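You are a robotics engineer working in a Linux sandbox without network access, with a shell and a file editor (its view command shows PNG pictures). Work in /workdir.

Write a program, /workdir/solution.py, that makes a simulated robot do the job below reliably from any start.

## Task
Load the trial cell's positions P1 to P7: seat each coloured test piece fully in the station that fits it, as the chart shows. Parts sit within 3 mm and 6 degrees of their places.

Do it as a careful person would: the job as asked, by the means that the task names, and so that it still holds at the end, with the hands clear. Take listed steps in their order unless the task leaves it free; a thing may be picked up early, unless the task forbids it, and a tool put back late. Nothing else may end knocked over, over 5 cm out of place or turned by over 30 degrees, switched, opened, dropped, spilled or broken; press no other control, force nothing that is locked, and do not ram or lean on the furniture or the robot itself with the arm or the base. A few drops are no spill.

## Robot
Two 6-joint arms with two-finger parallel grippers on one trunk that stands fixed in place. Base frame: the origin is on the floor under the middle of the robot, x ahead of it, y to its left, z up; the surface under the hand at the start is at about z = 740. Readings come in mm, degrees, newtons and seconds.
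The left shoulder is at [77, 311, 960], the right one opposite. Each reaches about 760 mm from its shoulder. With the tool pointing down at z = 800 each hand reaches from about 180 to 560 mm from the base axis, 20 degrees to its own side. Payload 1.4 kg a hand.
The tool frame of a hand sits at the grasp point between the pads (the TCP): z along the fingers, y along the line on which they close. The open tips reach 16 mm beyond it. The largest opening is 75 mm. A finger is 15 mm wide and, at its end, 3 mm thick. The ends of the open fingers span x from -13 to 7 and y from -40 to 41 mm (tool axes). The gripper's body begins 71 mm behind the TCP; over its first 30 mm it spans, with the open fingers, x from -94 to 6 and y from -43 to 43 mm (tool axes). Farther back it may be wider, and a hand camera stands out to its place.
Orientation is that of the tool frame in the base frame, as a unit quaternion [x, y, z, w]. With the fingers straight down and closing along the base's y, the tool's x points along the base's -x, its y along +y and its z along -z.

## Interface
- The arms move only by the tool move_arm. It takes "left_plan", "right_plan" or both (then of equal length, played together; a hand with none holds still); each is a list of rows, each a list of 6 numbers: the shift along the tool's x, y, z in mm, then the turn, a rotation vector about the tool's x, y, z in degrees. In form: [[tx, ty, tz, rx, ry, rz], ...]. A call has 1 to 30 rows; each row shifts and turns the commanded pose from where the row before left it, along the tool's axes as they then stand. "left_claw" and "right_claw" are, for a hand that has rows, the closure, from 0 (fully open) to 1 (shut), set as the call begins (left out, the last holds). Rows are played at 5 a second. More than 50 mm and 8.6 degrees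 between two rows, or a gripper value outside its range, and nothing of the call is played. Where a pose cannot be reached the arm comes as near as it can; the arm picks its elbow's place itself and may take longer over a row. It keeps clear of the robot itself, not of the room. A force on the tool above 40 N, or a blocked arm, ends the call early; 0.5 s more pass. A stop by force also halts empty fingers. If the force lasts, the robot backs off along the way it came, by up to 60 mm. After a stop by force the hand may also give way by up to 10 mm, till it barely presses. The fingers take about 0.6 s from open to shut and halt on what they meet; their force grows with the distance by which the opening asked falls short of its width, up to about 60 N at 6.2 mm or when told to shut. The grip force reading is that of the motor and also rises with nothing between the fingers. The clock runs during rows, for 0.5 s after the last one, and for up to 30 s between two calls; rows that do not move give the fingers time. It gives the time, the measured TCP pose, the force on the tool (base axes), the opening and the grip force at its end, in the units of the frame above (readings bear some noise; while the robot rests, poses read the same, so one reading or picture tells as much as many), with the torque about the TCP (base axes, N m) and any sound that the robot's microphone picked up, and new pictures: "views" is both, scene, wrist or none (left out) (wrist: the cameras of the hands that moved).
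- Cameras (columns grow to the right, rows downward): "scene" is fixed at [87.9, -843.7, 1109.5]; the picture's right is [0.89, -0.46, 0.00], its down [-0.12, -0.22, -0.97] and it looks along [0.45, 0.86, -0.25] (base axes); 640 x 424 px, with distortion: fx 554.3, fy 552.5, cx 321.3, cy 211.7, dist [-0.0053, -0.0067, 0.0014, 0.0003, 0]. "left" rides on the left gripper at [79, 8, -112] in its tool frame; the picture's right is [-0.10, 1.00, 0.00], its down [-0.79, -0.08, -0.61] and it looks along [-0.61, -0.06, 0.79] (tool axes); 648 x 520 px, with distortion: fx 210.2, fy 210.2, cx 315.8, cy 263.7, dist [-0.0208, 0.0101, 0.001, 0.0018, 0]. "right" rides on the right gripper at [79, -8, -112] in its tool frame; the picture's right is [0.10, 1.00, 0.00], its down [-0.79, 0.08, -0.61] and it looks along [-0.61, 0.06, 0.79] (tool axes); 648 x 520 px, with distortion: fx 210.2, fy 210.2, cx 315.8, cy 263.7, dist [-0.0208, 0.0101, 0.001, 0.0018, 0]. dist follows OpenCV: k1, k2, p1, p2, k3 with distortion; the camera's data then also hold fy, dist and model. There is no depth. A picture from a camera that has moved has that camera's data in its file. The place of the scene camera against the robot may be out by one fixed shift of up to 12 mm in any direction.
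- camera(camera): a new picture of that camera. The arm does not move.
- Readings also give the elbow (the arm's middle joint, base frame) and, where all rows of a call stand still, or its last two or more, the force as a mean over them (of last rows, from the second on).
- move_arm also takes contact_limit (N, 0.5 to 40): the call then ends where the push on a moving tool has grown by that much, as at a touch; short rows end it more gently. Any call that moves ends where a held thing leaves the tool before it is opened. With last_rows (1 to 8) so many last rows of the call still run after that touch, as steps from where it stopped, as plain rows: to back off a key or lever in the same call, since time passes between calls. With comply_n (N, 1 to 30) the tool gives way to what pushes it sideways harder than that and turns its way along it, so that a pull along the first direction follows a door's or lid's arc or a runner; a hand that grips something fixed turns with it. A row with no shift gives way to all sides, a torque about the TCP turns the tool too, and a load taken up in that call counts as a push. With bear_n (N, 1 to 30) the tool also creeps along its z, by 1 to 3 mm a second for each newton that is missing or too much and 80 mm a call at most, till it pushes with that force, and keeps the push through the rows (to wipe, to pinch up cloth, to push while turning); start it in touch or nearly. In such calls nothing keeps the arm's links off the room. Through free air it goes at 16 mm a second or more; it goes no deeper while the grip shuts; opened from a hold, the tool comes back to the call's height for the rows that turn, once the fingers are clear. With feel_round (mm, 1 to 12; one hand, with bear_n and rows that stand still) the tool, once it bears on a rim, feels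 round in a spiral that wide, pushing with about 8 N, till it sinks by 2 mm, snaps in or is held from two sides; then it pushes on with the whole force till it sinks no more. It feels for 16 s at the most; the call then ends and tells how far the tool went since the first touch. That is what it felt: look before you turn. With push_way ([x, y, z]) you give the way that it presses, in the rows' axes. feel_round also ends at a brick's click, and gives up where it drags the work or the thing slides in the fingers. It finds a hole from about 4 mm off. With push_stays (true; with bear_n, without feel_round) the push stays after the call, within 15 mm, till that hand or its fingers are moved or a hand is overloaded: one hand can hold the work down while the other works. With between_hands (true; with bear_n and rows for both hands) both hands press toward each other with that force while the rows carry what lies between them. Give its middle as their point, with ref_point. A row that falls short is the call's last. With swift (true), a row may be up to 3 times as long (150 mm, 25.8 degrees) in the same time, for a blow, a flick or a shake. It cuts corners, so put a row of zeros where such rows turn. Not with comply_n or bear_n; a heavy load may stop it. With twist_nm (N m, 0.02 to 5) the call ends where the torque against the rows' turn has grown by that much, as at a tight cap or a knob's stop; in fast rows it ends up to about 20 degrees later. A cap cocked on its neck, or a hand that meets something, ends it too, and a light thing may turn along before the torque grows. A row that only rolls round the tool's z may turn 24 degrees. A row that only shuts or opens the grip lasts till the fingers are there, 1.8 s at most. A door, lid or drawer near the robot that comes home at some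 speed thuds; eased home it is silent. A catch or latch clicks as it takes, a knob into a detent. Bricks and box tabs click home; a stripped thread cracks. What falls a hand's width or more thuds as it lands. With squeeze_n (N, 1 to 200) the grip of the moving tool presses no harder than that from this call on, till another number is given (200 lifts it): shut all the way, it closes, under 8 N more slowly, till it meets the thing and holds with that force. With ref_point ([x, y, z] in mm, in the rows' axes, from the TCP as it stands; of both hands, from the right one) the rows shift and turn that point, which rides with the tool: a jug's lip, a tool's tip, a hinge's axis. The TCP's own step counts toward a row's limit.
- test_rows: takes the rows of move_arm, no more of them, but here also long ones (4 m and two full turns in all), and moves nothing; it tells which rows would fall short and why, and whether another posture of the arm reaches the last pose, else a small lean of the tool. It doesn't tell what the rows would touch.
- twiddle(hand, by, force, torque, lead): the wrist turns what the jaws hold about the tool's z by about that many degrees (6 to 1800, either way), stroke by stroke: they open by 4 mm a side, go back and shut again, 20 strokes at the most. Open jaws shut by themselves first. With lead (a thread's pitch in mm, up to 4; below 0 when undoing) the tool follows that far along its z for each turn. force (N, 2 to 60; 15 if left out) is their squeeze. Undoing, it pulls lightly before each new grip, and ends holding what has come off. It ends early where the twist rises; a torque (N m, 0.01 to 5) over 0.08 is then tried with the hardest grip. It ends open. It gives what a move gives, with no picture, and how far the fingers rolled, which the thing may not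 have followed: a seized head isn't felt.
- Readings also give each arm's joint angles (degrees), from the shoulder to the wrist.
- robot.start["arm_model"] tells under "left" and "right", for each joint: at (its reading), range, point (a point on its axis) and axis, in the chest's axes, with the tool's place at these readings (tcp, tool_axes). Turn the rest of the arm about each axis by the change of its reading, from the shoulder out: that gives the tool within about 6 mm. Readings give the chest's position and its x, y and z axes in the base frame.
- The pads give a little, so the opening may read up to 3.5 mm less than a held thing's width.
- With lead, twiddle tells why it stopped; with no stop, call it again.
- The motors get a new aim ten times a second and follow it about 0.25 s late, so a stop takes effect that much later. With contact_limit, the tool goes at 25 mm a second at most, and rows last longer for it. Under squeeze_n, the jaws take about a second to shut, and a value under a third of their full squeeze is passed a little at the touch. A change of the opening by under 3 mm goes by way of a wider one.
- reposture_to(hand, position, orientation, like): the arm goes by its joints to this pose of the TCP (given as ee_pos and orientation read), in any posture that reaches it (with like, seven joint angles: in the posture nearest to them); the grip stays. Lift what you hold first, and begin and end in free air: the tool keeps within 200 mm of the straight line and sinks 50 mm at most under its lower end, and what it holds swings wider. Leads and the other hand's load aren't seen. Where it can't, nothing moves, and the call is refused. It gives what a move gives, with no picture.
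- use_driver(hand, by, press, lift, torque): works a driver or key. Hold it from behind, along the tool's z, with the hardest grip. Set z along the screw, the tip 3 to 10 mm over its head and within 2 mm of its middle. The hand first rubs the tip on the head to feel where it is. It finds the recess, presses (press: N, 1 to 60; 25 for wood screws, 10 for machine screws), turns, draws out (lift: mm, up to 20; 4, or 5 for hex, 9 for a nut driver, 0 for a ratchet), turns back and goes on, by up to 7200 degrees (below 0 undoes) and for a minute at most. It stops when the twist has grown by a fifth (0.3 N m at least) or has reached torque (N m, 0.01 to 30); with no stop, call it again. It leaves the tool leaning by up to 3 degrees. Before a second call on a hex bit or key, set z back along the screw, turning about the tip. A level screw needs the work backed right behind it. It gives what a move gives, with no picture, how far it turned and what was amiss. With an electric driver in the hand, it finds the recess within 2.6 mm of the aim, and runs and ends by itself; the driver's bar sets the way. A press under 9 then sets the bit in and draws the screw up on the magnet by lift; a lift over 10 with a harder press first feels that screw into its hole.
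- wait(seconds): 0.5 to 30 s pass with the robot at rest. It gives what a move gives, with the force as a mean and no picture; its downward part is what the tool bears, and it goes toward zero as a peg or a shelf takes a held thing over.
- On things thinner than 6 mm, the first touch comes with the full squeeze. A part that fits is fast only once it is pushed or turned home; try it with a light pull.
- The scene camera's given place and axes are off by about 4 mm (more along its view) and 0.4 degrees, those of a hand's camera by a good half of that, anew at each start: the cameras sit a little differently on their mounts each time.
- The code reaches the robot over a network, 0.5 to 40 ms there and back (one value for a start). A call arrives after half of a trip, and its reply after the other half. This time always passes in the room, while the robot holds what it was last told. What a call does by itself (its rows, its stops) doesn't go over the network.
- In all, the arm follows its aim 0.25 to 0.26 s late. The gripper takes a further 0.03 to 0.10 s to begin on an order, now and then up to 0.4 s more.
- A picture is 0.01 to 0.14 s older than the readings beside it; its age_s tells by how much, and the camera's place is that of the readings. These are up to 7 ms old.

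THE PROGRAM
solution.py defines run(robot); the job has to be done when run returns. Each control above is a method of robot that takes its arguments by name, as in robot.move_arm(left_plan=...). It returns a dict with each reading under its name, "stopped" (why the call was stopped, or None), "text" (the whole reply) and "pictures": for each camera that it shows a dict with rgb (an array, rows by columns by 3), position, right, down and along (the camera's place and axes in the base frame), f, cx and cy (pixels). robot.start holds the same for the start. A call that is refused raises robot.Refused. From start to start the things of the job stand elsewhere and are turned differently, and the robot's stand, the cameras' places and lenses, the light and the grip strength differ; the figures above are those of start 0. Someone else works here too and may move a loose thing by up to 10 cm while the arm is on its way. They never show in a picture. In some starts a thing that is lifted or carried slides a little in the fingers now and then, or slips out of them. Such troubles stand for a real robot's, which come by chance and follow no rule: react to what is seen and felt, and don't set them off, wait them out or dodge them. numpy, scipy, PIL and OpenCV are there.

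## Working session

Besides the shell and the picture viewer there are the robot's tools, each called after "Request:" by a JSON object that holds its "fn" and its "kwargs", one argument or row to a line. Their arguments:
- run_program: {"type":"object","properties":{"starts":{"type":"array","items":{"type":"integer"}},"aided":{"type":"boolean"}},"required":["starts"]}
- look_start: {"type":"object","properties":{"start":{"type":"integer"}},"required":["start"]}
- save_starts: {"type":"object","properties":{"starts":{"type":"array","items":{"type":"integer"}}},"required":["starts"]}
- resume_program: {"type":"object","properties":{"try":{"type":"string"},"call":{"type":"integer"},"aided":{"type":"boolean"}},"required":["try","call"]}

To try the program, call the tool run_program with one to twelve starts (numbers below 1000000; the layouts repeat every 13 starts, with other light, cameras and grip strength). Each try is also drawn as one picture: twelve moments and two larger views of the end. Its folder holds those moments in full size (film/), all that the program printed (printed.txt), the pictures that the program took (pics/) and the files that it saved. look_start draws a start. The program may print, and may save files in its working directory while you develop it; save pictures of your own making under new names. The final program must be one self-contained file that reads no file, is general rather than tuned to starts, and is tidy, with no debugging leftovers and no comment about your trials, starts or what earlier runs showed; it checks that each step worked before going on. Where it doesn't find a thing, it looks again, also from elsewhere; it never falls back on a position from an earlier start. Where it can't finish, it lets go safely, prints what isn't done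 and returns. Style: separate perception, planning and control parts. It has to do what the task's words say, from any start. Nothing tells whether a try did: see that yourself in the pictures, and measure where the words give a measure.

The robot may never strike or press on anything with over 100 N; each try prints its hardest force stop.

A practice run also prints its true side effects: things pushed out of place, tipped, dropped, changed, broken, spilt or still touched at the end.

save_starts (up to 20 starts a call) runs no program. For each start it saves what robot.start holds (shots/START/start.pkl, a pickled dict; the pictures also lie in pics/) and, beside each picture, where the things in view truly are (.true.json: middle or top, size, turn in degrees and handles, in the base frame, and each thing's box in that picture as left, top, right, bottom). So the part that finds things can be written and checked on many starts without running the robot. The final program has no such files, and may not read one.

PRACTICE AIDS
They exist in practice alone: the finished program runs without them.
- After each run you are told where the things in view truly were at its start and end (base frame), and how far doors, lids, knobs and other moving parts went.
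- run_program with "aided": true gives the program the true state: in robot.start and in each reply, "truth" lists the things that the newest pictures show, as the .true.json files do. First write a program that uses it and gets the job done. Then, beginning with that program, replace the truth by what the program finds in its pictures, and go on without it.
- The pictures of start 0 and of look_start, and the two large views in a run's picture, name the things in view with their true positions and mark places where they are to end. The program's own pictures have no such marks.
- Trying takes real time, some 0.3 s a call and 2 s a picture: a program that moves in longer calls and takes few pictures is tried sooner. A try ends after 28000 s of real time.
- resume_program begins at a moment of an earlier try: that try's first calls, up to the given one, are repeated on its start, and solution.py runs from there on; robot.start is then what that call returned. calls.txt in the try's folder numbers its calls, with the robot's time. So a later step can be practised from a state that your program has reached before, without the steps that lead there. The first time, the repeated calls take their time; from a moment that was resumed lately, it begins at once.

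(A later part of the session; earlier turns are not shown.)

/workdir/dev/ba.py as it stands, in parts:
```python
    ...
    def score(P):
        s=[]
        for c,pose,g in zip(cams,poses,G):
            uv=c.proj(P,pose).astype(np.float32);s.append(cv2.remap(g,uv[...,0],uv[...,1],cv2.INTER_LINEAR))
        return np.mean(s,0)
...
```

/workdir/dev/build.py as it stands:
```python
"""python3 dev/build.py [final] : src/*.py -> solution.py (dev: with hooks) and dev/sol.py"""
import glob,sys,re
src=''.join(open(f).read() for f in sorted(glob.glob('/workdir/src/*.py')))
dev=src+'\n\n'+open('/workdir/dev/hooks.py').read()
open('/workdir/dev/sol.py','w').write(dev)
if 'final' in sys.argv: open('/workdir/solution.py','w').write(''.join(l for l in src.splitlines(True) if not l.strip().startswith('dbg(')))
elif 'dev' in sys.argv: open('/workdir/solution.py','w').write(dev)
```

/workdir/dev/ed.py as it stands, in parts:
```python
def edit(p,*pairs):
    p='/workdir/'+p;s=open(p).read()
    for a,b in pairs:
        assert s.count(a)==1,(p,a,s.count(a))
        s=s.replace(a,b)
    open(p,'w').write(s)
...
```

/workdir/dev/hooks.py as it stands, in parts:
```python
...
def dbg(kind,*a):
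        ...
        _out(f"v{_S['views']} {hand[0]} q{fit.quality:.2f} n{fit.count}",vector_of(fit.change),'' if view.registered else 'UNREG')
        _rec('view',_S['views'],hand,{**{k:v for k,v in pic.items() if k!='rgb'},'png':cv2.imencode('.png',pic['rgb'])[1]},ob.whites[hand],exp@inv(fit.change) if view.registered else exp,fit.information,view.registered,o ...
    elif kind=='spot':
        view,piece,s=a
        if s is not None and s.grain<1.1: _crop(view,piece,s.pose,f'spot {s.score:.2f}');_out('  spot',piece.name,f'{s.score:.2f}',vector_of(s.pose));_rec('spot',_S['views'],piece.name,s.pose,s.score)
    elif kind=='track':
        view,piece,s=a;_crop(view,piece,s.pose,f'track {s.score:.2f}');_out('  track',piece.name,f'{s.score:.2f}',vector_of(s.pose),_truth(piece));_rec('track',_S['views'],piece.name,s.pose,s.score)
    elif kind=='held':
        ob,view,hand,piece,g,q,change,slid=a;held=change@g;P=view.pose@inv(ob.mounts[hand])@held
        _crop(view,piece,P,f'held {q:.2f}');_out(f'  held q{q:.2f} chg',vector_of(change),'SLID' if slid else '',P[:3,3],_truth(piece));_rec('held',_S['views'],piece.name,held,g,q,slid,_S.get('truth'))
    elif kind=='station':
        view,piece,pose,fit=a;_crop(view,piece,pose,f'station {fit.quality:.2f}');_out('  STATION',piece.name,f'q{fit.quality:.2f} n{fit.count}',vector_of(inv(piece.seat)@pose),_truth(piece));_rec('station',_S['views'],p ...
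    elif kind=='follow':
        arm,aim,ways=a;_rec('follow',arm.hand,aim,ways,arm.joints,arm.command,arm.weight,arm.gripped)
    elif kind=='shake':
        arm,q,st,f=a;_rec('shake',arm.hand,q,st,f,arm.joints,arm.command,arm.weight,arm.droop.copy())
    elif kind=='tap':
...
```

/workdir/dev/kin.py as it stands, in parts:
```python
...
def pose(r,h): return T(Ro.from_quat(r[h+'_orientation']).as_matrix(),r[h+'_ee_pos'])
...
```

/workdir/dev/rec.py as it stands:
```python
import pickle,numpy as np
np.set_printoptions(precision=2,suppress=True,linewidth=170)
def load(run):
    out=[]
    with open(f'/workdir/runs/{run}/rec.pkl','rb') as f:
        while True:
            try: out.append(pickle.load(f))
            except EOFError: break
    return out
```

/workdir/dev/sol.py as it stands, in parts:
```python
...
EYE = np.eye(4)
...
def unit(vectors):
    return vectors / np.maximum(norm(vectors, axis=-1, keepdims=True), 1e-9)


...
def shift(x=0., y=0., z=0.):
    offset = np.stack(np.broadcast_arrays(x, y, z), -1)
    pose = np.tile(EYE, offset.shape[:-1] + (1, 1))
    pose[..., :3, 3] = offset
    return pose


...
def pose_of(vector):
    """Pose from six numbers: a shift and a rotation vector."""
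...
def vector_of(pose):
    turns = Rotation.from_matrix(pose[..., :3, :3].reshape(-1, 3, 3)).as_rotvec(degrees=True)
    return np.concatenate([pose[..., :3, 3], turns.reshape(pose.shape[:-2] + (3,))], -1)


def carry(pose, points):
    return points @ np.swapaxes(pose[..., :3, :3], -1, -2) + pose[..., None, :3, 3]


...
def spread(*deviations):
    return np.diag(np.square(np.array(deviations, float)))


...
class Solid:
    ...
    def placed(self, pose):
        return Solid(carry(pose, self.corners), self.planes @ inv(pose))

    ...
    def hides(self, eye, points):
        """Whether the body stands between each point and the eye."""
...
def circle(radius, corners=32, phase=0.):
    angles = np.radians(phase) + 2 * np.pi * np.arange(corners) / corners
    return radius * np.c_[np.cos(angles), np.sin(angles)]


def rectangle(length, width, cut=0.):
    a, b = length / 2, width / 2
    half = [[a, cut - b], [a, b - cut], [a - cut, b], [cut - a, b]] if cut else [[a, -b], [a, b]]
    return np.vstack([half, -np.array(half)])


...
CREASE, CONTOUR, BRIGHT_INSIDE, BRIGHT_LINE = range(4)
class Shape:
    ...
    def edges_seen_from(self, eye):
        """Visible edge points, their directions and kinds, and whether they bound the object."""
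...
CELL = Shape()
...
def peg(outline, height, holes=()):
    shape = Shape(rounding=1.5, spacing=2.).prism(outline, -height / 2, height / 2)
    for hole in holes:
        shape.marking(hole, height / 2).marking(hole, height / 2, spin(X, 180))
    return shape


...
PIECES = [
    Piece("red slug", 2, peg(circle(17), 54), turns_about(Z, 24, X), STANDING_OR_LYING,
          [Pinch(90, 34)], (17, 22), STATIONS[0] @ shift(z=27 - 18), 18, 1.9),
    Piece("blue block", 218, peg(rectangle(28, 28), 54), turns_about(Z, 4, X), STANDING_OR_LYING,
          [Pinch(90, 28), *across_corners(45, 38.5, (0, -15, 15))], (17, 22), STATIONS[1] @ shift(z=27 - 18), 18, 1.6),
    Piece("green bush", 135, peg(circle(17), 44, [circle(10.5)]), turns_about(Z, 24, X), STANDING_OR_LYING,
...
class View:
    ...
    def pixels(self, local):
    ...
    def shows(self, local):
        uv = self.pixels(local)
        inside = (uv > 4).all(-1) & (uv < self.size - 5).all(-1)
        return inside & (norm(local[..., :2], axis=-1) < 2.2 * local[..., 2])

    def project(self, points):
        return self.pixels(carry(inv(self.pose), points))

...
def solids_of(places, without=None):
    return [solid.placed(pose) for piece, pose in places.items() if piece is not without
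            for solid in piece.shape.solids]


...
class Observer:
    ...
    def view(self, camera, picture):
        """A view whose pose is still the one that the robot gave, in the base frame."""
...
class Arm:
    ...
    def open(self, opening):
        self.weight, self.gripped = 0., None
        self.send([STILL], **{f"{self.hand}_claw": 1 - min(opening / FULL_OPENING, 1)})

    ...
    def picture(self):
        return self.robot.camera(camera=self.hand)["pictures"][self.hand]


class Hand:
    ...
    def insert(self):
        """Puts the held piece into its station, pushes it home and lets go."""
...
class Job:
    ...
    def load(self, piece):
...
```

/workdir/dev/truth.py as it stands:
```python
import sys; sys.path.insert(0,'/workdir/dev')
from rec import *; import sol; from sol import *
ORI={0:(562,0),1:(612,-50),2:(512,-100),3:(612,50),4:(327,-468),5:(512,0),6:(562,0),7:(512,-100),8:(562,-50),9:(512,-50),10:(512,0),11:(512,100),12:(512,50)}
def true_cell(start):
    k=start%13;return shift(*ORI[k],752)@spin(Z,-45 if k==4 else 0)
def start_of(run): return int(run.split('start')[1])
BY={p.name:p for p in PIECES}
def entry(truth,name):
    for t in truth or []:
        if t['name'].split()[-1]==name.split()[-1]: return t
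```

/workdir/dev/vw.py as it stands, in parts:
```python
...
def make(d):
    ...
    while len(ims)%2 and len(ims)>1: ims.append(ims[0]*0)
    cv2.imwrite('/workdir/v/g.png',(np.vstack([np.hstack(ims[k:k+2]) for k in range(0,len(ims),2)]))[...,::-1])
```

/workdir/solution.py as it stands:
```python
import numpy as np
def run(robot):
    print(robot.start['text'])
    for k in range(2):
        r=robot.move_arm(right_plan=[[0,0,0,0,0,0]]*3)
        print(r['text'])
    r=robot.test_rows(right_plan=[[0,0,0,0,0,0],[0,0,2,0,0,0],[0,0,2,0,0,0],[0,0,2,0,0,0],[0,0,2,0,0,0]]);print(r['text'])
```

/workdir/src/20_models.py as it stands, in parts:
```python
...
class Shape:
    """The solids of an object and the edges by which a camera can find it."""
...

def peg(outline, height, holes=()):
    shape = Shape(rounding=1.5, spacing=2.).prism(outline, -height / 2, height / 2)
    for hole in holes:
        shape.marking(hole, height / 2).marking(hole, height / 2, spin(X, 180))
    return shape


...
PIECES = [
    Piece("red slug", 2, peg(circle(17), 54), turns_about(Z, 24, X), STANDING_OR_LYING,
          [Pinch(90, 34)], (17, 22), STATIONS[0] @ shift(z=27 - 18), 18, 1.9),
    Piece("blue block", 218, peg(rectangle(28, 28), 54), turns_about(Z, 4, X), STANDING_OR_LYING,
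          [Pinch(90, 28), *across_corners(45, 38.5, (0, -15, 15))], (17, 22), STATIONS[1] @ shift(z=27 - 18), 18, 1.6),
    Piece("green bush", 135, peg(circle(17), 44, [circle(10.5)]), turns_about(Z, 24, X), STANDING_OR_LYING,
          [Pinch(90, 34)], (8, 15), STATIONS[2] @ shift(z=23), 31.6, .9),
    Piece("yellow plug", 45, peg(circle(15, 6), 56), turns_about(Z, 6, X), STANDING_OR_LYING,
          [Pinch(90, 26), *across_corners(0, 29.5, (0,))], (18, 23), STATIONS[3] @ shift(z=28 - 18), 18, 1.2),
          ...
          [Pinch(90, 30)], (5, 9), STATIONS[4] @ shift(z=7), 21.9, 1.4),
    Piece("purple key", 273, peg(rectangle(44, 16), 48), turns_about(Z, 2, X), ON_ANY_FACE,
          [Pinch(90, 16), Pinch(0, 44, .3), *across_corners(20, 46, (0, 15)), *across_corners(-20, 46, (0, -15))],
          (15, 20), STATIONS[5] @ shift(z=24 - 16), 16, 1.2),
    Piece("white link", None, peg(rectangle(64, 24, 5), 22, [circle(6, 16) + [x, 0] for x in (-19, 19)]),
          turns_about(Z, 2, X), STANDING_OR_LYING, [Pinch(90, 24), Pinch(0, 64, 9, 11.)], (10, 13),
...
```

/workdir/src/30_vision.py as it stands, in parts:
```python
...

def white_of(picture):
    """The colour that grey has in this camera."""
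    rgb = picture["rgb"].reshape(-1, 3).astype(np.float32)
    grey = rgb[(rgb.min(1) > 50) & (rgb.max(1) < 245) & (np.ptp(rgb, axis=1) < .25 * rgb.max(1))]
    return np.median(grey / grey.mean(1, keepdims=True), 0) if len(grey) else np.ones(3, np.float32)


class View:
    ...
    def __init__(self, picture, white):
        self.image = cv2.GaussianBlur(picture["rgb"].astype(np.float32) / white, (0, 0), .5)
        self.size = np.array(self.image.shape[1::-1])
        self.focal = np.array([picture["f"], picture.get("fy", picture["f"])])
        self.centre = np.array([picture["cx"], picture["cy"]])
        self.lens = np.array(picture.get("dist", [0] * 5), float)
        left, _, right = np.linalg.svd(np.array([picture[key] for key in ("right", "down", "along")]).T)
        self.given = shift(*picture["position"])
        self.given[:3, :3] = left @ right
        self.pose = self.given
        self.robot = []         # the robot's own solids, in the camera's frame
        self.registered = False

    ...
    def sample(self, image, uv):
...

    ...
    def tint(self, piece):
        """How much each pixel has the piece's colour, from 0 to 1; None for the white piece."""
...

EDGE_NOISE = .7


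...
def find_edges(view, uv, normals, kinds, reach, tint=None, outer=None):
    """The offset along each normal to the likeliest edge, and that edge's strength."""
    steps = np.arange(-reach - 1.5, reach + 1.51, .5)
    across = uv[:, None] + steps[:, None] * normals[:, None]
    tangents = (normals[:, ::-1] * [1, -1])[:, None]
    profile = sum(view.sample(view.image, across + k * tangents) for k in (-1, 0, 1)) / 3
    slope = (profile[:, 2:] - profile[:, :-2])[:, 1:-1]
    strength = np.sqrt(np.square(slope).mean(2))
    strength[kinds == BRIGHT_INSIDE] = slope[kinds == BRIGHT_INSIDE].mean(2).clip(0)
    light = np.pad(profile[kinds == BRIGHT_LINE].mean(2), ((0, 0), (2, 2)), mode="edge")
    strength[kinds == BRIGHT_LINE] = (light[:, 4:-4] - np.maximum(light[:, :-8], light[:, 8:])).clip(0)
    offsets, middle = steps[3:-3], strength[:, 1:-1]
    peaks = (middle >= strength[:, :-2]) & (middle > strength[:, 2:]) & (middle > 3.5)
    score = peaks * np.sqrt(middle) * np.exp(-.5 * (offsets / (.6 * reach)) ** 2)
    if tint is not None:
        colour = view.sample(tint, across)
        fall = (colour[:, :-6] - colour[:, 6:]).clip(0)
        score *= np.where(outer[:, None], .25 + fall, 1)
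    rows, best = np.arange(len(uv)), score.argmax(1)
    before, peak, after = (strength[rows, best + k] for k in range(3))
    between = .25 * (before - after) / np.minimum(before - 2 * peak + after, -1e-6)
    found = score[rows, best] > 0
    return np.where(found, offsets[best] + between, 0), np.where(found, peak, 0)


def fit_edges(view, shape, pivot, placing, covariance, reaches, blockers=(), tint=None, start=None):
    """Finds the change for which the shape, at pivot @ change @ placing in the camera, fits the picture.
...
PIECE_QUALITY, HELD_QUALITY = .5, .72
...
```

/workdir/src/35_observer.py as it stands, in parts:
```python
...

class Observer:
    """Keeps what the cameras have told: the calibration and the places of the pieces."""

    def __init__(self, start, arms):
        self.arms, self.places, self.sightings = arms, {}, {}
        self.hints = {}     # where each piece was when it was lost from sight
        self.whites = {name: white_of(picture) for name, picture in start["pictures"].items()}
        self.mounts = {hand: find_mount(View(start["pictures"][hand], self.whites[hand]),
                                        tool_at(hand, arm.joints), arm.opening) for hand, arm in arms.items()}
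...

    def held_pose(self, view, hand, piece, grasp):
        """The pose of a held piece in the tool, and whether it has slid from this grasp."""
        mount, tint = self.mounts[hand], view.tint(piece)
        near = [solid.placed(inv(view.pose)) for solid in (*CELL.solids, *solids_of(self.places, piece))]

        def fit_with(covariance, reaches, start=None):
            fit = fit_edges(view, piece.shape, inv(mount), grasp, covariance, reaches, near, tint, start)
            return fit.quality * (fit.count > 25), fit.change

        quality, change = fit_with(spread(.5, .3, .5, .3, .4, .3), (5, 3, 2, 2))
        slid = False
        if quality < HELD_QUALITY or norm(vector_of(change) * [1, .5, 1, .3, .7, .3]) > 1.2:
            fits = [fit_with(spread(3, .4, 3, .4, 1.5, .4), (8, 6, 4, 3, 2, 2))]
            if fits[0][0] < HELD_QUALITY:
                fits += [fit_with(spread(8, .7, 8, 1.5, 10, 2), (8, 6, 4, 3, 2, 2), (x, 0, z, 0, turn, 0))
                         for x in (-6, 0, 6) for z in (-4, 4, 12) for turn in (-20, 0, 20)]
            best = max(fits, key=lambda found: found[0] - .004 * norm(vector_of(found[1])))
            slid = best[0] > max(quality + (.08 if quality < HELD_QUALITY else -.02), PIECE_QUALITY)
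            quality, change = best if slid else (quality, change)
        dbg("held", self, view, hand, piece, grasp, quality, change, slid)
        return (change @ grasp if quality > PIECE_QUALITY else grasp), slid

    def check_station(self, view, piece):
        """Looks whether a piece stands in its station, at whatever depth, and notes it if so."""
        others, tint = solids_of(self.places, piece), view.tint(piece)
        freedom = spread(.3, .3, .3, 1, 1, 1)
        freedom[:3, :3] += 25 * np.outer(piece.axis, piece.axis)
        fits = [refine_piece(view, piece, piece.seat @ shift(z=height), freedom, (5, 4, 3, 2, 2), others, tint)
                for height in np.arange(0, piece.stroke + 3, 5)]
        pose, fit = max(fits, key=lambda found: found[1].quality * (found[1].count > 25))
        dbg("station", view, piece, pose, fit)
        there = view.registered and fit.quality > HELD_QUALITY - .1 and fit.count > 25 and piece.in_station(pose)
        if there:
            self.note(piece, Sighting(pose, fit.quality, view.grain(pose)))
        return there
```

```bash
cd /workdir && cp -r src src_015 && cat dev/ed.py && python3 - <<'E'
import sys; sys.path.insert(0,'dev')
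from ed import *
edit('src/30_vision.py',
('''        self.image = cv2.GaussianBlur(picture["rgb"].astype(np.float32) / white, (0, 0), .5)
''','''        self.light = cv2.GaussianBlur((picture["rgb"].astype(np.float32) / white) ** GAMMA, (0, 0), .5)
        self.image = self.light ** (1 / GAMMA)
'''),
('''def white_of(picture):''','''GAMMA = 2.2


def white_of(picture):'''),
('''    profile = sum(view.sample(view.image, across + k * tangents) for k in (-1, 0, 1)) / 3
    slope = (profile[:, 2:] - profile[:, :-2])[:, 1:-1]
''','''    linear = sum(view.sample(view.light, across + k * tangents) for k in (-1, 0, 1)) / 3
    profile = linear ** (1 / GAMMA)
    slope = profile[:, 3:-1] - profile[:, 1:-3]
'''),
('''    before, peak, after = (strength[rows, best + k] for k in range(3))
    between = .25 * (before - after) / np.minimum(before - 2 * peak + after, -1e-6)
    found = score[rows, best] > 0
    return np.where(found, offsets[best] + between, 0), np.where(found, peak, 0)
''','''    found, peak = score[rows, best] > 0, middle[rows, best]
    # A lens blurs light, not grey values: the edge's true middle is where the light changes fastest.
    steepness = np.where((kinds == BRIGHT_LINE)[:, None], strength, norm(linear[:, 3:-1] - linear[:, 1:-3], axis=2))
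    for _ in range(CLIMB):
        best = np.clip(best - 1 + steepness[rows[:, None], best[:, None] + [0, 1, 2]].argmax(1), 0, len(offsets) - 1)
    before, top, after = (steepness[rows, best + k] for k in range(3))
    between = np.clip(.25 * (before - after) / np.minimum(before - 2 * top + after, -1e-6), -.25, .25)
    return np.where(found, offsets[best] + between, 0), np.where(found, peak, 0)
'''),
('EDGE_NOISE = .7','EDGE_NOISE = .7\nCLIMB = 2'))
E
python3 dev/build.py; cat > dev/a18.py <<'E'
import sys; sys.path.insert(0,'/workdir/dev')
from truth import *; from vw import make
np.set_printoptions(precision=1,suppress=True,linewidth=200)
cv2.setNumThreads(1)
for a in sys.argv[1:]: exec('sol.'+a)
H=pickle.load(open('/workdir/dev/held.pkl','rb'))
res={};cq=[];ch=[]
for s in H:
    d=s['view'];p=BY[s['name']];places={BY[k]:v for k,v in d['places'].items()}
    P=d['pose']@inv(d['mount'])@s['g0']
    if P[2,3]<p.seat[2,3]+p.stroke-2 and norm(P[:2,3]-p.seat[:2,3])<20: continue
    v=make(d);tint=v.tint(p);G=s['g0'].copy();G[:3,3]=s['c']
    true=carry(d['pose']@inv(d['mount']),s['c'][None])[0]
    bl=[x.placed(inv(v.pose)) for x in solids_of(places,p)]+[x.placed(inv(d['mount'])@G) for x in p.shape.solids]
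    f=fit_edges(v,CELL,EYE,inv(v.pose),spread(2,2,2,.4,.4,.4),(3,2,2),bl);cq.append(f.quality);ch.append(vector_of(f.change))
    v.pose=v.pose@inv(f.change)
    c=carry(d['mount']@inv(v.pose),true[None])[0];G[:3,3]=c
    near=[x.placed(inv(v.pose)) for x in (*CELL.solids,*solids_of(places,p))]
    f=fit_edges(v,p.shape,inv(d['mount'])@shift(*c),shift(*-c)@G,spread(4,4,4,.3,.3,.3),(4,3,2,2),near,tint)
    way=unit(c-d['mount'][:3,3]);e=f.change[:3,3]
    res.setdefault(s['name'],{}).setdefault(s['run'],[]).append([e@way,f.quality,e@np.cross(way,[0,1,0]),e[1]])
print('cell q %.3f'%np.mean(cq),np.round(np.mean(ch,0),2).tolist(),np.round(np.std(ch,0),2).tolist())
for p in PIECES:
    m=np.array([np.mean(r,0) for r in res[p.name].values()]);w=np.sqrt(np.mean([np.var(r,0)[0] for r in res[p.name].values()]))
    print(f'{p.name:13s}',m[:,0],'mean %.1f sd %.1f within %.1f q %.2f  up %.1f±%.1f y %.1f±%.1f'%(m[:,0].mean(),m[:,0].std(),w,m[:,1].mean(),m[:,2].mean(),m[:,2].std(),m[:,3].mean(),m[:,3].std()))
E
export OPENBLAS_NUM_THREADS=1; python3 dev/a18.py CLIMB=1 > /tmp/a & python3 dev/a18.py CLIMB=2; wait; cat /tmp/a
```

```text
def edit(p,*pairs):
    p='/workdir/'+p;s=open(p).read()
    for a,b in pairs:
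        assert s.count(a)==1,(p,a,s.count(a))
        s=s.replace(a,b)
    open(p,'w').write(s)
def between(p,a,b,new):
    p='/workdir/'+p;s=open(p).read();i=s.index(a);j=s.index(b,i) if b else len(s)
    open(p,'w').write(s[:i]+new+s[j:])
cell q 0.810 [-0.03, 0.04, 0.1, 0.03, 0.0, 0.01] [0.25, 0.31, 0.24, 0.06, 0.05, 0.07]
red slug      [0.3 1.  0.4 0.4 1.  1.  1.7 0.8] mean 0.8 sd 0.4 within 0.7 q 0.72  up -0.1±0.2 y 0.3±0.2
blue block    [0.7 0.6 2.9 2.  0.6 1.5 2.5 1.2] mean 1.5 sd 0.8 within 1.1 q 0.78  up -0.1±0.2 y 0.4±0.3
green bush    [-0.7 -1.2 -0.8 -0.8 -1.  -1.7 -0.2 -1. ] mean -0.9 sd 0.4 within 0.7 q 0.65  up 0.0±0.2 y -0.1±0.1
yellow plug   [ 0.9  0.2  0.  -0.6  0.7  1.4 -0.8] mean 0.2 sd 0.7 within 1.0 q 0.65  up 0.0±0.3 y 0.1±0.3
orange shaft  [-0.2 -0.6  0.1 -0.7  0.8  0.8  0.9] mean 0.1 sd 0.6 within 0.5 q 0.81  up -0.3±0.3 y 0.1±0.3
purple key    [0.6 1.1 0.7 1.7 0.7 3.2 0.9] mean 1.3 sd 0.9 within 0.7 q 0.76  up 0.1±0.2 y 0.5±0.1
white link    [-0.  -0.1 -0.2 -0.1  0.3  0.1] mean -0.0 sd 0.2 within 0.4 q 0.80  up -0.2±0.2 y 0.1±0.0
cell q 0.816 [-0.03, 0.04, 0.1, 0.03, 0.0, 0.01] [0.24, 0.31, 0.23, 0.06, 0.05, 0.07]
red slug      [0.6 1.1 0.5 0.4 1.1 1.1 1.8 0.8] mean 0.9 sd 0.4 within 0.7 q 0.74  up -0.1±0.2 y 0.3±0.2
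blue block    [0.9 0.6 3.  2.1 0.6 1.4 2.4 1.3] mean 1.5 sd 0.8 within 1.0 q 0.80  up -0.2±0.2 y 0.4±0.3
green bush    [-0.6 -1.2 -0.8 -0.7 -1.  -1.7 -0.2 -1. ] mean -0.9 sd 0.4 within 0.7 q 0.67  up 0.0±0.2 y -0.1±0.1
yellow plug   [ 0.9  0.2  0.1 -0.6  0.7  1.7 -0.8] mean 0.3 sd 0.8 within 1.0 q 0.66  up 0.0±0.3 y 0.1±0.3
orange shaft  [-0.2 -0.5  0.1 -0.6  0.9  0.7  1. ] mean 0.2 sd 0.6 within 0.5 q 0.83  up -0.3±0.3 y 0.1±0.3
purple key    [0.6 1.1 0.5 1.7 0.8 3.2 0.9] mean 1.3 sd 0.9 within 0.7 q 0.77  up 0.1±0.1 y 0.6±0.1
white link    [-0.1 -0.1 -0.2 -0.1  0.3  0.1] mean -0.0 sd 0.2 within 0.4 q 0.81  up -0.2±0.2 y 0.1±0.0
```

```bash
cd /workdir && cat > dev/a19.py <<'E'
import sys; sys.path.insert(0,'/workdir/dev')
from truth import *; from vw import make
H=pickle.load(open('/workdir/dev/held.pkl','rb'))
ims=[]
for spec in sys.argv[1:]:
    run,name,k=spec.split(':')
    s=[s for s in H if s['run']==run and s['name'].endswith(name)][int(k)]
    d=s['view'];p=BY[s['name']];v=make(d);G=s['g0'].copy();G[:3,3]=s['c']
    f=fit_edges(v,p.shape,inv(d['mount'])@shift(*s['c']),shift(*-s['c'])@G,spread(4,4,4,.3,.3,.3),(4,3,2,2),[],v.tint(p))
    way=unit(s['c']-d['mount'][:3,3]);e=f.change[:3,3];G[:3,3]+=e-(e@way)*way
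    P=v.pose@inv(d['mount'])@G
    uv=v.project(P[None,:3,3])[0];r=52;K=420/(2*r);M=np.array([[K,0,210-K*uv[0]],[0,K,210-K*uv[1]]])
    im=cv2.warpAffine(v.image,M,(420,420),flags=cv2.INTER_CUBIC).clip(0,255);im=(255*(im/255)**.7).astype(np.uint8)
    pts=p.shape.edges_seen_from((inv(P)@v.pose)[:3,3])[0];loc=carry(inv(v.pose)@P,pts);ok=v.shows(loc)
    for x in v.robot: ok&=~x.hides(np.zeros(3),loc)
    for q in v.pixels(loc[ok])*K+M[:,2]: cv2.circle(im,tuple((q*8).astype(int)),5,(0,255,0) if 'bush' not in name else (255,0,0),-1,cv2.LINE_AA,3)
    cv2.putText(im,f'{spec} {e@way:.1f}',(3,14),0,.5,(255,255,0));ims.append(im)
cv2.imwrite('/workdir/v/g.png',np.vstack([np.hstack(ims[k:k+3]) for k in range(0,len(ims),3)])[...,::-1])
E
OPENBLAS_NUM_THREADS=1 python3 dev/a19.py 015_start0:block:1 015_start1:block:2 015_start4:block:2 015_start4:key:1 015_start2:key:4 015_start3:bush:2
```

```text
(no output)
```

View /workdir/v/g.png

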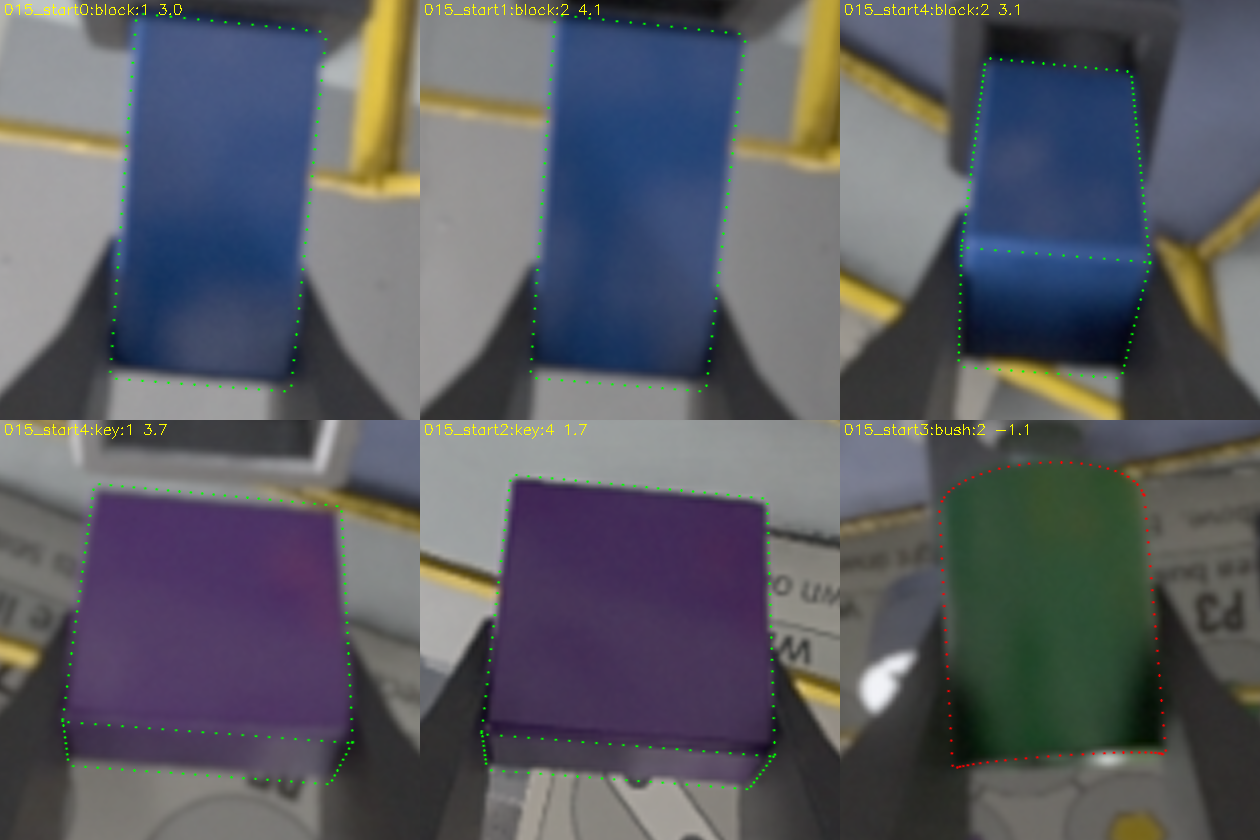

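```bash
cd /workdir && sed -i 's/^CLIMB = 2/CLIMB = 1/' src/30_vision.py && python3 dev/build.py && cat > dev/a20.py <<'E'
import sys; sys.path.insert(0,'/workdir/dev')
from truth import *; from vw import make
np.set_printoptions(precision=1,suppress=True,linewidth=200)
cv2.setNumThreads(1)
H=pickle.load(open('/workdir/dev/held.pkl','rb'))
MK={'slug':lambda e,h:peg(circle(17+e),54+2*h),'block':lambda e,h:peg(rectangle(28+2*e,28+2*e),54+2*h),'bush':lambda e,h:peg(circle(17+e),44+2*h,[circle(10.5)]),
'plug':lambda e,h:peg(circle(15+e,6),56+2*h),'key':lambda e,h:peg(rectangle(44+2*e,16+2*e),48+2*h)}
for name in sys.argv[1:]:
    S=[]
    for s in H:
        if not s['name'].endswith(name): continue
        d=s['view'];p=BY[s['name']];places={BY[k]:v for k,v in d['places'].items()}
        P=d['pose']@inv(d['mount'])@s['g0']
        if P[2,3]<p.seat[2,3]+p.stroke-2 and norm(P[:2,3]-p.seat[:2,3])<20: continue
        v=make(d);G=s['g0'].copy();G[:3,3]=s['c']
        S.append((s,d,v,v.tint(p),G,[x.placed(inv(v.pose)) for x in (*CELL.solids,*solids_of(places,p)) if norm(x.middle-P[:3,3])<150]))
    print(name)
    for e,h,r in [(0,0,1.5),(0,0,.7),(0,0,2.3),(0,0,3),(-.15,-.15,1.5),(-.3,-.3,1.5),(0,-.4,1.5),(.15,.15,1.5),(-.15,-.15,2.3)]:
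        sh=MK[name](e,h);sh.rounding=r;res={}
        for s,d,v,tint,G,near in S:
            c=s['c'];f=fit_edges(v,sh,inv(d['mount'])@shift(*c),shift(*-c)@G,spread(4,4,4,.3,.3,.3),(4,3,2,2),near,tint)
            res.setdefault(s['run'],[]).append([f.change[:3,3]@unit(c-d['mount'][:3,3]),f.quality])
        m=np.array([np.mean(r_,0) for r_ in res.values()]);w=np.sqrt(np.mean([np.var(r_,0)[0] for r_ in res.values()]))
        print('  ',e,h,r,m[:,0],'mean %.1f sd %.1f within %.1f q %.3f'%(m[:,0].mean(),m[:,0].std(),w,m[:,1].mean()))
E
export OPENBLAS_NUM_THREADS=1; python3 dev/a20.py slug block > /tmp/a & python3 dev/a20.py bush plug key; wait; cat /tmp/a
```

```text
bush
   0 0 1.5 [-0.6 -1.1 -0.7 -0.5 -0.9 -1.6  0.3 -1. ] mean -0.8 sd 0.5 within 0.5 q 0.670
   0 0 0.7 [ 0.8 -0.   0.3  0.6  0.3 -0.5  1.3  0.2] mean 0.4 sd 0.5 within 0.6 q 0.689
   0 0 2.3 [-2.  -2.3 -1.7 -1.7 -2.1 -2.7 -1.1 -2. ] mean -1.9 sd 0.4 within 0.5 q 0.648
   0 0 3 [-3.3 -3.3 -2.5 -2.7 -2.2 -3.6 -2.5 -3. ] mean -2.9 sd 0.4 within 0.9 q 0.607
   -0.15 -0.15 1.5 [-1.6 -2.2 -1.8 -1.5 -2.  -2.6 -0.9 -2. ] mean -1.8 sd 0.5 within 0.5 q 0.680
   -0.3 -0.3 1.5 [-2.7 -3.2 -2.9 -2.6 -3.1 -3.6 -2.1 -3. ] mean -2.9 sd 0.4 within 0.5 q 0.685
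   0 -0.4 1.5 [-2.  -2.9 -2.2 -2.4 -1.7 -3.2 -0.8 -2.6] mean -2.2 sd 0.7 within 0.8 q 0.635
   0.15 0.15 1.5 [ 0.5 -0.1  0.3  0.6  0.2 -0.6  0.9  0.1] mean 0.2 sd 0.4 within 0.7 q 0.665
   -0.15 -0.15 2.3 [-3.1 -3.3 -2.8 -2.7 -3.2 -3.6 -2.2 -3. ] mean -3.0 sd 0.4 within 0.5 q 0.659
plug
   0 0 1.5 [ 1.1  0.4  0.2 -0.5  1.   2.  -0.4] mean 0.5 sd 0.8 within 1.0 q 0.661
   0 0 0.7 [2.4 1.4 1.3 0.4 1.9 3.2 0.1] mean 1.5 sd 1.0 within 1.0 q 0.663
   0 0 2.3 [-0.2 -0.5 -0.7 -1.6 -0.   0.8 -0.4] mean -0.4 sd 0.7 within 1.0 q 0.673
   0 0 3 [-1.4 -1.3 -1.8 -2.7 -0.9 -0.1 -1.2] mean -1.3 sd 0.7 within 1.0 q 0.680
   -0.15 -0.15 1.5 [-0.1 -0.6 -0.6 -1.6  0.   1.1 -1.7] mean -0.5 sd 0.9 within 1.1 q 0.662
   -0.3 -0.3 1.5 [-1.2 -1.6 -1.3 -3.  -1.   0.3 -2.8] mean -1.5 sd 1.0 within 1.0 q 0.656
   0 -0.4 1.5 [-0.1 -0.7 -0.9 -1.1 -0.5  0.6 -0.3] mean -0.4 sd 0.5 within 0.8 q 0.675
   0.15 0.15 1.5 [2.2 1.6 1.4 0.7 1.9 3.  1.4] mean 1.7 sd 0.7 within 0.9 q 0.664
   -0.15 -0.15 2.3 [-1.4 -1.5 -1.7 -2.8 -1.   0.1 -1.9] mean -1.5 sd 0.8 within 1.0 q 0.672
key
   0 0 1.5 [0.5 1.  0.4 1.7 0.8 3.5 0.8] mean 1.2 sd 1.0 within 0.8 q 0.773
   0 0 0.7 [1.3 2.3 1.3 3.  1.9 4.8 1.5] mean 2.3 sd 1.2 within 0.8 q 0.762
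   0 0 2.3 [-0.2 -0.5 -0.3  1.  -0.4  2.   0.1] mean 0.3 sd 0.9 within 1.2 q 0.772
   0 0 3 [-0.8 -1.6 -1.1 -0.2 -1.5  0.8 -0.5] mean -0.7 sd 0.8 within 1.3 q 0.770
   -0.15 -0.15 1.5 [-0.4 -0.2 -0.4  1.2 -0.5  2.3 -0.2] mean 0.3 sd 1.0 within 1.2 q 0.771
   -0.3 -0.3 1.5 [-1.4 -1.3 -1.3 -0.  -1.9  1.1 -1.2] mean -0.9 sd 1.0 within 1.3 q 0.774
   0 -0.4 1.5 [-1.3 -0.6 -1.   0.4 -1.1  2.2 -1. ] mean -0.3 sd 1.2 within 0.6 q 0.740
   0.15 0.15 1.5 [1.5 2.  1.4 2.8 2.  4.6 1.8] mean 2.3 sd 1.0 within 0.7 q 0.766
   -0.15 -0.15 2.3 [-1.2 -1.6 -1.4 -0.2 -1.8  0.8 -0.9] mean -0.9 sd 0.9 within 1.4 q 0.776
slug
   0 0 1.5 [0.5 1.3 0.7 0.6 1.5 1.4 1.8 1. ] mean 1.1 sd 0.4 within 0.7 q 0.731
   0 0 0.7 [1.  2.  1.5 1.7 2.7 2.3 3.2 2.1] mean 2.1 sd 0.6 within 0.9 q 0.724
   0 0 2.3 [-0.3  0.3  0.  -0.4  0.4  0.4  0.6  0.5] mean 0.2 sd 0.3 within 0.5 q 0.731
   0 0 3 [-1.3 -0.6 -0.6 -1.3 -0.6 -0.6 -0.5 -0.5] mean -0.7 sd 0.3 within 0.5 q 0.708
   -0.15 -0.15 1.5 [-0.5  0.2 -0.4 -0.4  0.4  0.3  0.7 -0.1] mean 0.0 sd 0.4 within 0.7 q 0.732
   -0.3 -0.3 1.5 [-1.7 -0.9 -1.5 -1.4 -0.7 -0.7 -0.4 -1.2] mean -1.1 sd 0.4 within 0.7 q 0.732
   0 -0.4 1.5 [-0.4  0.5  0.1 -0.5  0.6  0.2  0.9  0.6] mean 0.3 sd 0.5 within 0.5 q 0.729
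   0.15 0.15 1.5 [1.7 2.4 1.8 1.6 2.7 2.4 3.  2.2] mean 2.2 sd 0.4 within 0.7 q 0.733
   -0.15 -0.15 2.3 [-1.3 -0.8 -1.1 -1.4 -0.8 -0.6 -0.5 -1.1] mean -1.0 sd 0.3 within 0.6 q 0.727
block
   0 0 1.5 [0.8 0.6 3.1 2.2 0.6 1.3 2.5 1.3] mean 1.5 sd 0.9 within 1.0 q 0.794
   0 0 0.7 [1.4 1.5 3.8 2.9 1.3 2.2 3.  2. ] mean 2.3 sd 0.8 within 1.0 q 0.787
   0 0 2.3 [ 0.2 -0.2  2.4  1.5 -0.1  0.3  1.3  0.6] mean 0.7 sd 0.8 within 1.1 q 0.791
   0 0 3 [-0.3 -1.   1.8  0.9 -0.8 -0.7  0.1 -0. ] mean -0.0 sd 0.9 within 1.1 q 0.790
   -0.15 -0.15 1.5 [-0.1 -0.6  2.1  1.2 -0.7  0.1  1.1  0.4] mean 0.4 sd 0.9 within 1.0 q 0.795
   -0.3 -0.3 1.5 [-0.9 -1.9  1.2  0.2 -1.9 -0.9 -0.2 -0.6] mean -0.6 sd 1.0 within 1.0 q 0.784
   0 -0.4 1.5 [-0.8 -0.3  1.4  1.6 -0.5 -0.3  1.7 -0.6] mean 0.3 sd 1.0 within 1.2 q 0.776
   0.15 0.15 1.5 [1.7 1.9 4.1 3.2 1.8 2.2 3.9 2.2] mean 2.6 sd 0.9 within 1.1 q 0.791
   -0.15 -0.15 2.3 [-0.7 -1.5  1.4  0.5 -1.4 -0.9 -0.1 -0.3] mean -0.4 sd 0.9 within 1.1 q 0.792
```

```bash
cd /workdir && python3 - <<'E'
import sys; sys.path.insert(0,'dev')
from ed import *
edit('src/30_vision.py',
('''    for _ in range(CLIMB):
        best = np.clip(''','''    best = np.clip('''),('\nCLIMB = 1',''))
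edit('src/20_models.py',
('''def peg(outline, height, holes=()):
    shape = Shape(rounding=1.5, spacing=2.)''','''def peg(outline, height, rounding, holes=()):
    shape = Shape(rounding, spacing=2.)'''),
('peg(circle(17), 54)','peg(circle(17), 54, 2.4)'),
('peg(rectangle(28, 28), 54)','peg(rectangle(28, 28), 54, 2.7)'),
('peg(circle(17), 44, [circle(10.5)])','peg(circle(17), 44, 1., [circle(10.5)])'),
('peg(circle(15, 6), 56)','peg(circle(15, 6), 56, 2.1)'),
('peg(rectangle(44, 16), 48)','peg(rectangle(44, 16), 48, 2.4)'),
('peg(rectangle(64, 24, 5), 22, [','peg(rectangle(64, 24, 5), 22, 1.5, ['))
between('src/35_observer.py','    def held_pose','    def check_station','''    def refine_grasp(self, view, hand, piece, grasp):
        """Brings what is known of a held piece's pose in the tool up to date with a picture."""
        mount, tint, middle = self.mounts[hand], view.tint(piece), shift(*grasp.pose[:3, 3])
        near = [solid.placed(inv(view.pose)) for solid in (*CELL.solids, *solids_of(self.places, piece))]

        def fit_from(start, reaches):
            return fit_edges(view, piece.shape, inv(mount) @ middle, inv(middle) @ grasp.pose, Grasp.SLIDE, reaches,
                             near, tint, start)

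        fit = fit_from(None, (5, 3, 2, 2))
        if fit.quality < PIECE_QUALITY + .1:
            fits = [fit_from((x, 0, z, 0, 0, 0), (7, 5, 3, 2, 2)) for x in (-7, 0, 7) for z in (-4, 4, 12)]
            fit = max(fit, *fits, key=lambda fit: fit.quality - .006 * norm(vector_of(fit.change)))
        slid = None
        if fit.quality > PIECE_QUALITY and fit.count > 25:
            sight = np.r_[unit(middle[:3, 3] - mount[:3, 3]), 0, 0, 0]
            noise = NK * inv(fit.information + inv(Grasp.SLIDE)) + NA * np.outer(sight, sight) + spread(NC, NC, NC, .5, NP, .5)
            slid = grasp.update(vector_of(fit.change), noise)
        dbg("held", self, view, hand, piece, grasp, fit, slid)

''')
edit('src/35_observer.py',('class Observer:','''NK, NA, NC, NP, GATE = 2, .7, .2, 1, 16


class Grasp:
    """The pose of a held piece in the tool, with its covariance about the piece's middle."""

    SLIDE = spread(3, .4, 3, .4, 2.5, .4)

    def __init__(self, pose):
        self.pose, self.covariance = pose, spread(1, .3, 1, .3, .6, .3)

    def update(self, seen, noise):
        """Takes in a measured change; one that is too large for chance means that the piece has slid."""
        slid = seen @ np.linalg.solve(self.covariance + noise, seen) > GATE
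        covariance = self.covariance + self.SLIDE * (2 if slid else .002)
        gain, middle = covariance @ inv(covariance + noise), shift(*self.pose[:3, 3])
        self.pose = middle @ pose_of(gain @ seen) @ inv(middle) @ self.pose
        self.covariance = covariance - gain @ covariance
        return slid


class Observer:'''))
edit('dev/hooks.py',('''        ob,view,hand,piece,g,q,change,slid=a;held=change@g;P=''','''        ob,view,hand,piece,g,fit,slid=a;g=held=g.pose;q=fit.quality;change=fit.change;P='''))
E
python3 dev/build.py; cat > dev/a21.py <<'E'
import sys; sys.path.insert(0,'/workdir/dev')
from truth import *; from vw import make
np.set_printoptions(precision=1,suppress=True,linewidth=200)
cv2.setNumThreads(1)
H=pickle.load(open('/workdir/dev/held.pkl','rb'))
V=[make(s['view']) for s in H[:0]]
cache={}
real=sol.fit_edges
def run(verbose):
    key=None;E=[];ns=0
    for i,s in enumerate(H):
        d=s['view'];p=BY[s['name']];ob=Observer.__new__(Observer);ob.mounts={d['hand']:d['mount']};ob.places={BY[k]:v for k,v in d['places'].items()}
        if key!=(s['run'],s['carry']): key=(s['run'],s['carry']);g=Grasp(s['g0'])
        v=make(d);got={}
        sol.dbg=lambda k,*a:got.update(fit=a[-2],slid=a[-1])
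        ob.refine_grasp(v,d['hand'],p,g)
        way=unit(s['c']-d['mount'][:3,3]);e=g.pose[:3,3]-s['c'];P=d['pose']@inv(d['mount'])@g.pose
        tilt=np.degrees(np.arccos(np.clip(P[2,2],-1,1)))
        E.append([e@way,e@np.cross(way,[0,1,0]),e[1],(tilt-s['tilt'])*('shaft' not in s['name'])]);ns+=bool(got['slid'])
        if verbose and (got['slid'] is not False and got['slid']!=False or abs(E[-1][0])>2.3 or abs(E[-1][3])>2.5): print('  ',s['run'],s['n'],s['name'],np.array(E[-1]),'q%.2f'%got['fit'].quality,vector_of(got['fit'].change),got['slid'],'true-g0',s['c']-s['g0'][:3,3])
    E=np.array(E);print('rms',np.sqrt((E**2).mean(0)).round(2).tolist(),'p95',np.percentile(abs(E),95,0).round(2).tolist(),'slid',ns)
for a in sys.argv[1:]:
    print(a);exec(a,sol.__dict__);run('V' in a)
E
export OPENBLAS_NUM_THREADS=1; python3 dev/a21.py "NK=4" "NK=2;NP=2"  > /tmp/a & python3 dev/a21.py "V=1"; wait; cat /tmp/a
```

```text
V=1
   014_start5 58 yellow plug [ 2.4 -0.1  0.1 -1.3] q0.75 [-0.5 -0.   0.5  0.1  2.1  0. ] False true-g0 [-0.9 -0.  -3.2]
   014_start7 15 red slug [ 2.5 -0.2 -0.3 -1. ] q0.82 [ 0.4 -0.1 -0.6 -0.2  1.4  0.1] False true-g0 [ 1.4  0.3 -3.3]
   015_start0 27 blue block [ 0.3 -2.2  0.3 -2.6] q0.76 [-1.   0.3  2.2 -0.1  0.4  0.1] False true-g0 [-1.5 -0.  -2.2]
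   015_start0 29 blue block [ 2.3 -0.1  0.4 -0.6] q0.77 [-0.9  0.2  0.2 -0.   0.5  0.1] False true-g0 [ 0.8  0.  -2.7]
   015_start1 26 blue block [ 2.8  0.5  0.3 -1.3] q0.84 [-1.1  0.2  1.2 -0.1  2.3  0.1] False true-g0 [ 1.6 -0.1 -4.2]
   015_start1 65 yellow plug [  -0.2    0.4   -0.4 -179.2] q0.87 [ 1.3  0.1 -2.3 -0.5 -1.9  0. ] False true-g0 [ 0.8  0.5 -0.6]
   015_start1 66 yellow plug [  -0.7   -0.4    0.4 -134.1] q0.73 [ 3.3 -0.1  0.9 -0.2 -3.1 -0. ] True true-g0 [ 3.  -0.3  0.5]
   015_start1 67 yellow plug [  -2.6   -0.3   -0.3 -177.7] q0.92 [-0.   0.   0.1 -0.2 -0.2 -0.1] False true-g0 [2.2 0.3 2.2]
   015_start1 73 yellow plug [  -0.7    0.6   -0.2 -179.5] q0.86 [ 1.6  0.1 -2.3 -0.4 -1.6  0.1] False true-g0 [1.  0.3 0. ]
   015_start1 74 yellow plug [   0.5   -1.    -0.2 -137.1] q0.65 [ 1.3 -0.1 -2.  -0.2 -1.4 -0. ] False true-g0 [ 0.5  0.3 -2.3]
   015_start1 75 yellow plug [   0.9   -0.6   -0.1 -137.1] q0.69 [ 0.2  0.  -0.8 -0.1 -1.9 -0. ] False true-g0 [ 1.   0.2 -2.7]
   015_start1 76 yellow plug [   1.    -0.6   -0.2 -135.3] q0.67 [ 1.4 -0.1 -1.7 -0.  -0.8 -0.1] False true-g0 [ 1.2  0.2 -2.9]
   015_start1 77 yellow plug [   0.8    0.3    0.2 -137.2] q0.71 [-0.  -0.  -0.2 -0.1 -1.5 -0. ] False true-g0 [ 1.8 -0.1 -2.4]
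   015_start1 78 yellow plug [   0.2   -0.2    0.  -135.1] q0.66 [ 1.4 -0.1 -1.7 -0.1 -0.8 -0. ] False true-g0 [ 1.2  0.  -2.3]
   015_start1 79 yellow plug [   0.1   -0.5    0.3 -136.9] q0.69 [-0.  -0.  -0.1 -0.1 -1.3 -0. ] False true-g0 [ 0.9 -0.3 -2.3]
   015_start1 80 yellow plug [  -0.    -0.5   -0.6 -136.6] q0.64 [ 2.3 -0.1 -2.5 -0.1  0.1 -0. ] False true-g0 [ 1.4  0.6 -2.6]
   015_start1 81 yellow plug [  -0.6   -0.5   -0.  -134.9] q0.71 [-0.6 -0.1  0.2 -0.  -1.2 -0.1] False true-g0 [ 0.9  0.1 -2. ]
   015_start1 82 yellow plug [  -0.2   -0.3   -0.  -135. ] q0.70 [-0.2  0.   0.  -0.2 -1.1 -0. ] False true-g0 [ 1.2  0.1 -2.3]
   015_start1 83 yellow plug [   0.2   -0.7   -0.2 -136.4] q0.62 [ 1.  -0.1 -1.1 -0.1 -0.3 -0. ] False true-g0 [ 1.1  0.2 -2.9]
   015_start1 84 yellow plug [  -0.5   -0.2   -0.3 -136.5] q0.66 [-0.4 -0.   0.3 -0.  -1.1 -0.1] False true-g0 [ 1.1  0.4 -2. ]
   015_start1 85 yellow plug [  -1.1   -5.5    2.2 -136.4] q0.72 [-0.4 -0.   0.3 -0.  -0.9 -0.1] False true-g0 [-3.8 -2.1 -4.3]
   015_start1 86 yellow plug [  -0.2   -0.     0.1 -133.8] q0.70 [ 0.  -0.  -0.  -0.1 -0.8 -0. ] False true-g0 [ 1.3 -0.  -2.2]
   015_start1 87 yellow plug [  -0.2   -0.5    0.4 -136.2] q0.68 [-0.2 -0.   0.2 -0.1 -0.8 -0.1] False true-g0 [ 0.9 -0.4 -2.3]
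   015_start1 88 yellow plug [  -0.2   -0.5    0.2 -136.4] q0.61 [ 0.9 -0.1 -0.9 -0.   0.  -0. ] False true-g0 [ 0.9 -0.2 -2.4]
   015_start2 15 red slug [ 2.6 -0.2  0.3  0.4] q0.72 [ 0.8 -0.  -1.6  0.2  0.2 -0. ] False true-g0 [ 1.4 -0.4 -3.2]
   015_start2 59 yellow plug [ 0.4  0.   0.2 -0.3] q0.75 [ 1.8  0.2  4.2 -0.1  3.7 -0.2] True true-g0 [1.4 0.  7.1]
   015_start2 66 yellow plug [ 2.7  0.4  0.5 -1.5] q0.78 [-0.2 -0.1  0.2  0.1  0.  -0.3] False true-g0 [ 2.2 -0.3  6.4]
   015_start2 67 yellow plug [ 2.4  0.6  0.5 -2. ] q0.77 [ 0.4  0.2 -0.3 -0.3  0.4 -0.1] False true-g0 [ 2.3 -0.2  6.7]
   015_start2 68 yellow plug [ 2.4  0.4  0.4 -1.7] q0.81 [-0.3 -0.2  0.2  0.1 -0.1 -0.2] False true-g0 [ 2.1 -0.2  6.7]
   015_start2 69 yellow plug [ 2.4  0.2  0.4 -1.8] q0.91 [ 1.5 -0.2 -1.2  0.1  1.4 -0.2] False true-g0 [ 2.  -0.1  6.6]
   015_start2 84 purple key [ 3.9 -1.6 -0.9  3.9] q0.63 [-0.3 -0.7  4.7 -0.4  5.   0.5] True true-g0 [ 0.3  0.3 -0.1]
   015_start2 100 purple key [-3.2  2.1  0.6  1.4] q0.60 [ 1.4  0.2 -0.4  0.   9.4  0.1] True true-g0 [ 1.7 -0.2  3.3]
   015_start2 101 purple key [-0.9  2.6  0.9  5.5] q0.60 [-1.9  0.   2.9  0.2  2.6 -0.1] False true-g0 [ 2.3 -0.5  3. ]
   015_start2 102 purple key [-0.5  2.5  1.   4.8] q0.71 [-0.4 -0.1  1.4  0.   3.2  0.1] False true-g0 [ 2.3 -0.6  3.1]
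   015_start3 39 blue block [  1.4  -0.   -0.1 179.2] q0.87 [ 0.3 -0.2 -1.2  0.1 -2.4 -0.3] False true-g0 [ 0.9 -0.  -1.9]
   015_start3 40 blue block [  0.8  -0.2   0.5 178.2] q0.85 [-0.  -0.  -0.5  0.1 -2.5 -0.2] False true-g0 [ 0.6 -0.6 -1.7]
   015_start3 41 blue block [  1.2  -0.1   0.2 177.9] q0.87 [-0.1  0.  -0.3  0.1 -2.4 -0.2] False true-g0 [ 0.9 -0.3 -2.1]
   015_start3 42 blue block [  0.7  -0.3   0.5 176.3] q0.87 [-0.2  0.  -0.2  0.1 -2.6 -0.2] False true-g0 [ 0.5 -0.6 -1.9]
   015_start3 43 blue block [  0.4   0.1   0.4 178.7] q0.76 [-1.2  0.   1.3  0.1 -0.1 -0.1] False true-g0 [ 0.7 -0.5 -1.4]
   015_start3 120 white link [-0.1  0.  -0.  -0. ] q0.82 [ 1.5  0.1  2.5 -0.2 -0.6  0.1] True true-g0 [1.5 0.  2.9]
   015_start4 12 red slug [ 2.3  0.2 -0.9  0.6] q0.80 [ 0.3 -0.2 -4.4  0.1 -0.8 -0. ] False true-g0 [ 0.7  0.8 -4.5]
   015_start4 46 yellow plug [ 2.   0.3 -0.  -1.8] q0.61 [ 1.9 -0.1  1.3 -0.1  2.8 -0.1] True true-g0 [ 4.3  0.  -0. ]
   015_start6 33 green bush [ 2.3  1.5 -0.7  0.8] q0.74 [ 1.  -0.  -0.7  0.1  1.  -0.1] False true-g0 [ 3.2  0.7 -1.5]
   015_start6 59 orange shaft [ 2.4 -0.1  0.9  0. ] q0.76 [ 0.7  0.  -0.7  0.  -0.8  0.1] False true-g0 [ 1.6 -0.9 -2.4]
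   015_start6 79 white link [ 0.4 -0.2  0.1  0.3] q0.82 [ 0.8  0.1  3.8 -0.2 -1.1  0.1] True true-g0 [ 0.5 -0.1  2.8]
rms [0.99, 0.62, 0.48, 37.96] p95 [2.04, 1.0, 0.92, 135.13] slid 7
NK=4
rms [0.98, 0.57, 0.47, 38.0] p95 [2.03, 0.92, 0.89, 135.49] slid 6
NK=2;NP=2
rms [0.96, 0.57, 0.47, 38.02] p95 [1.97, 0.96, 0.9, 135.52] slid 6
```

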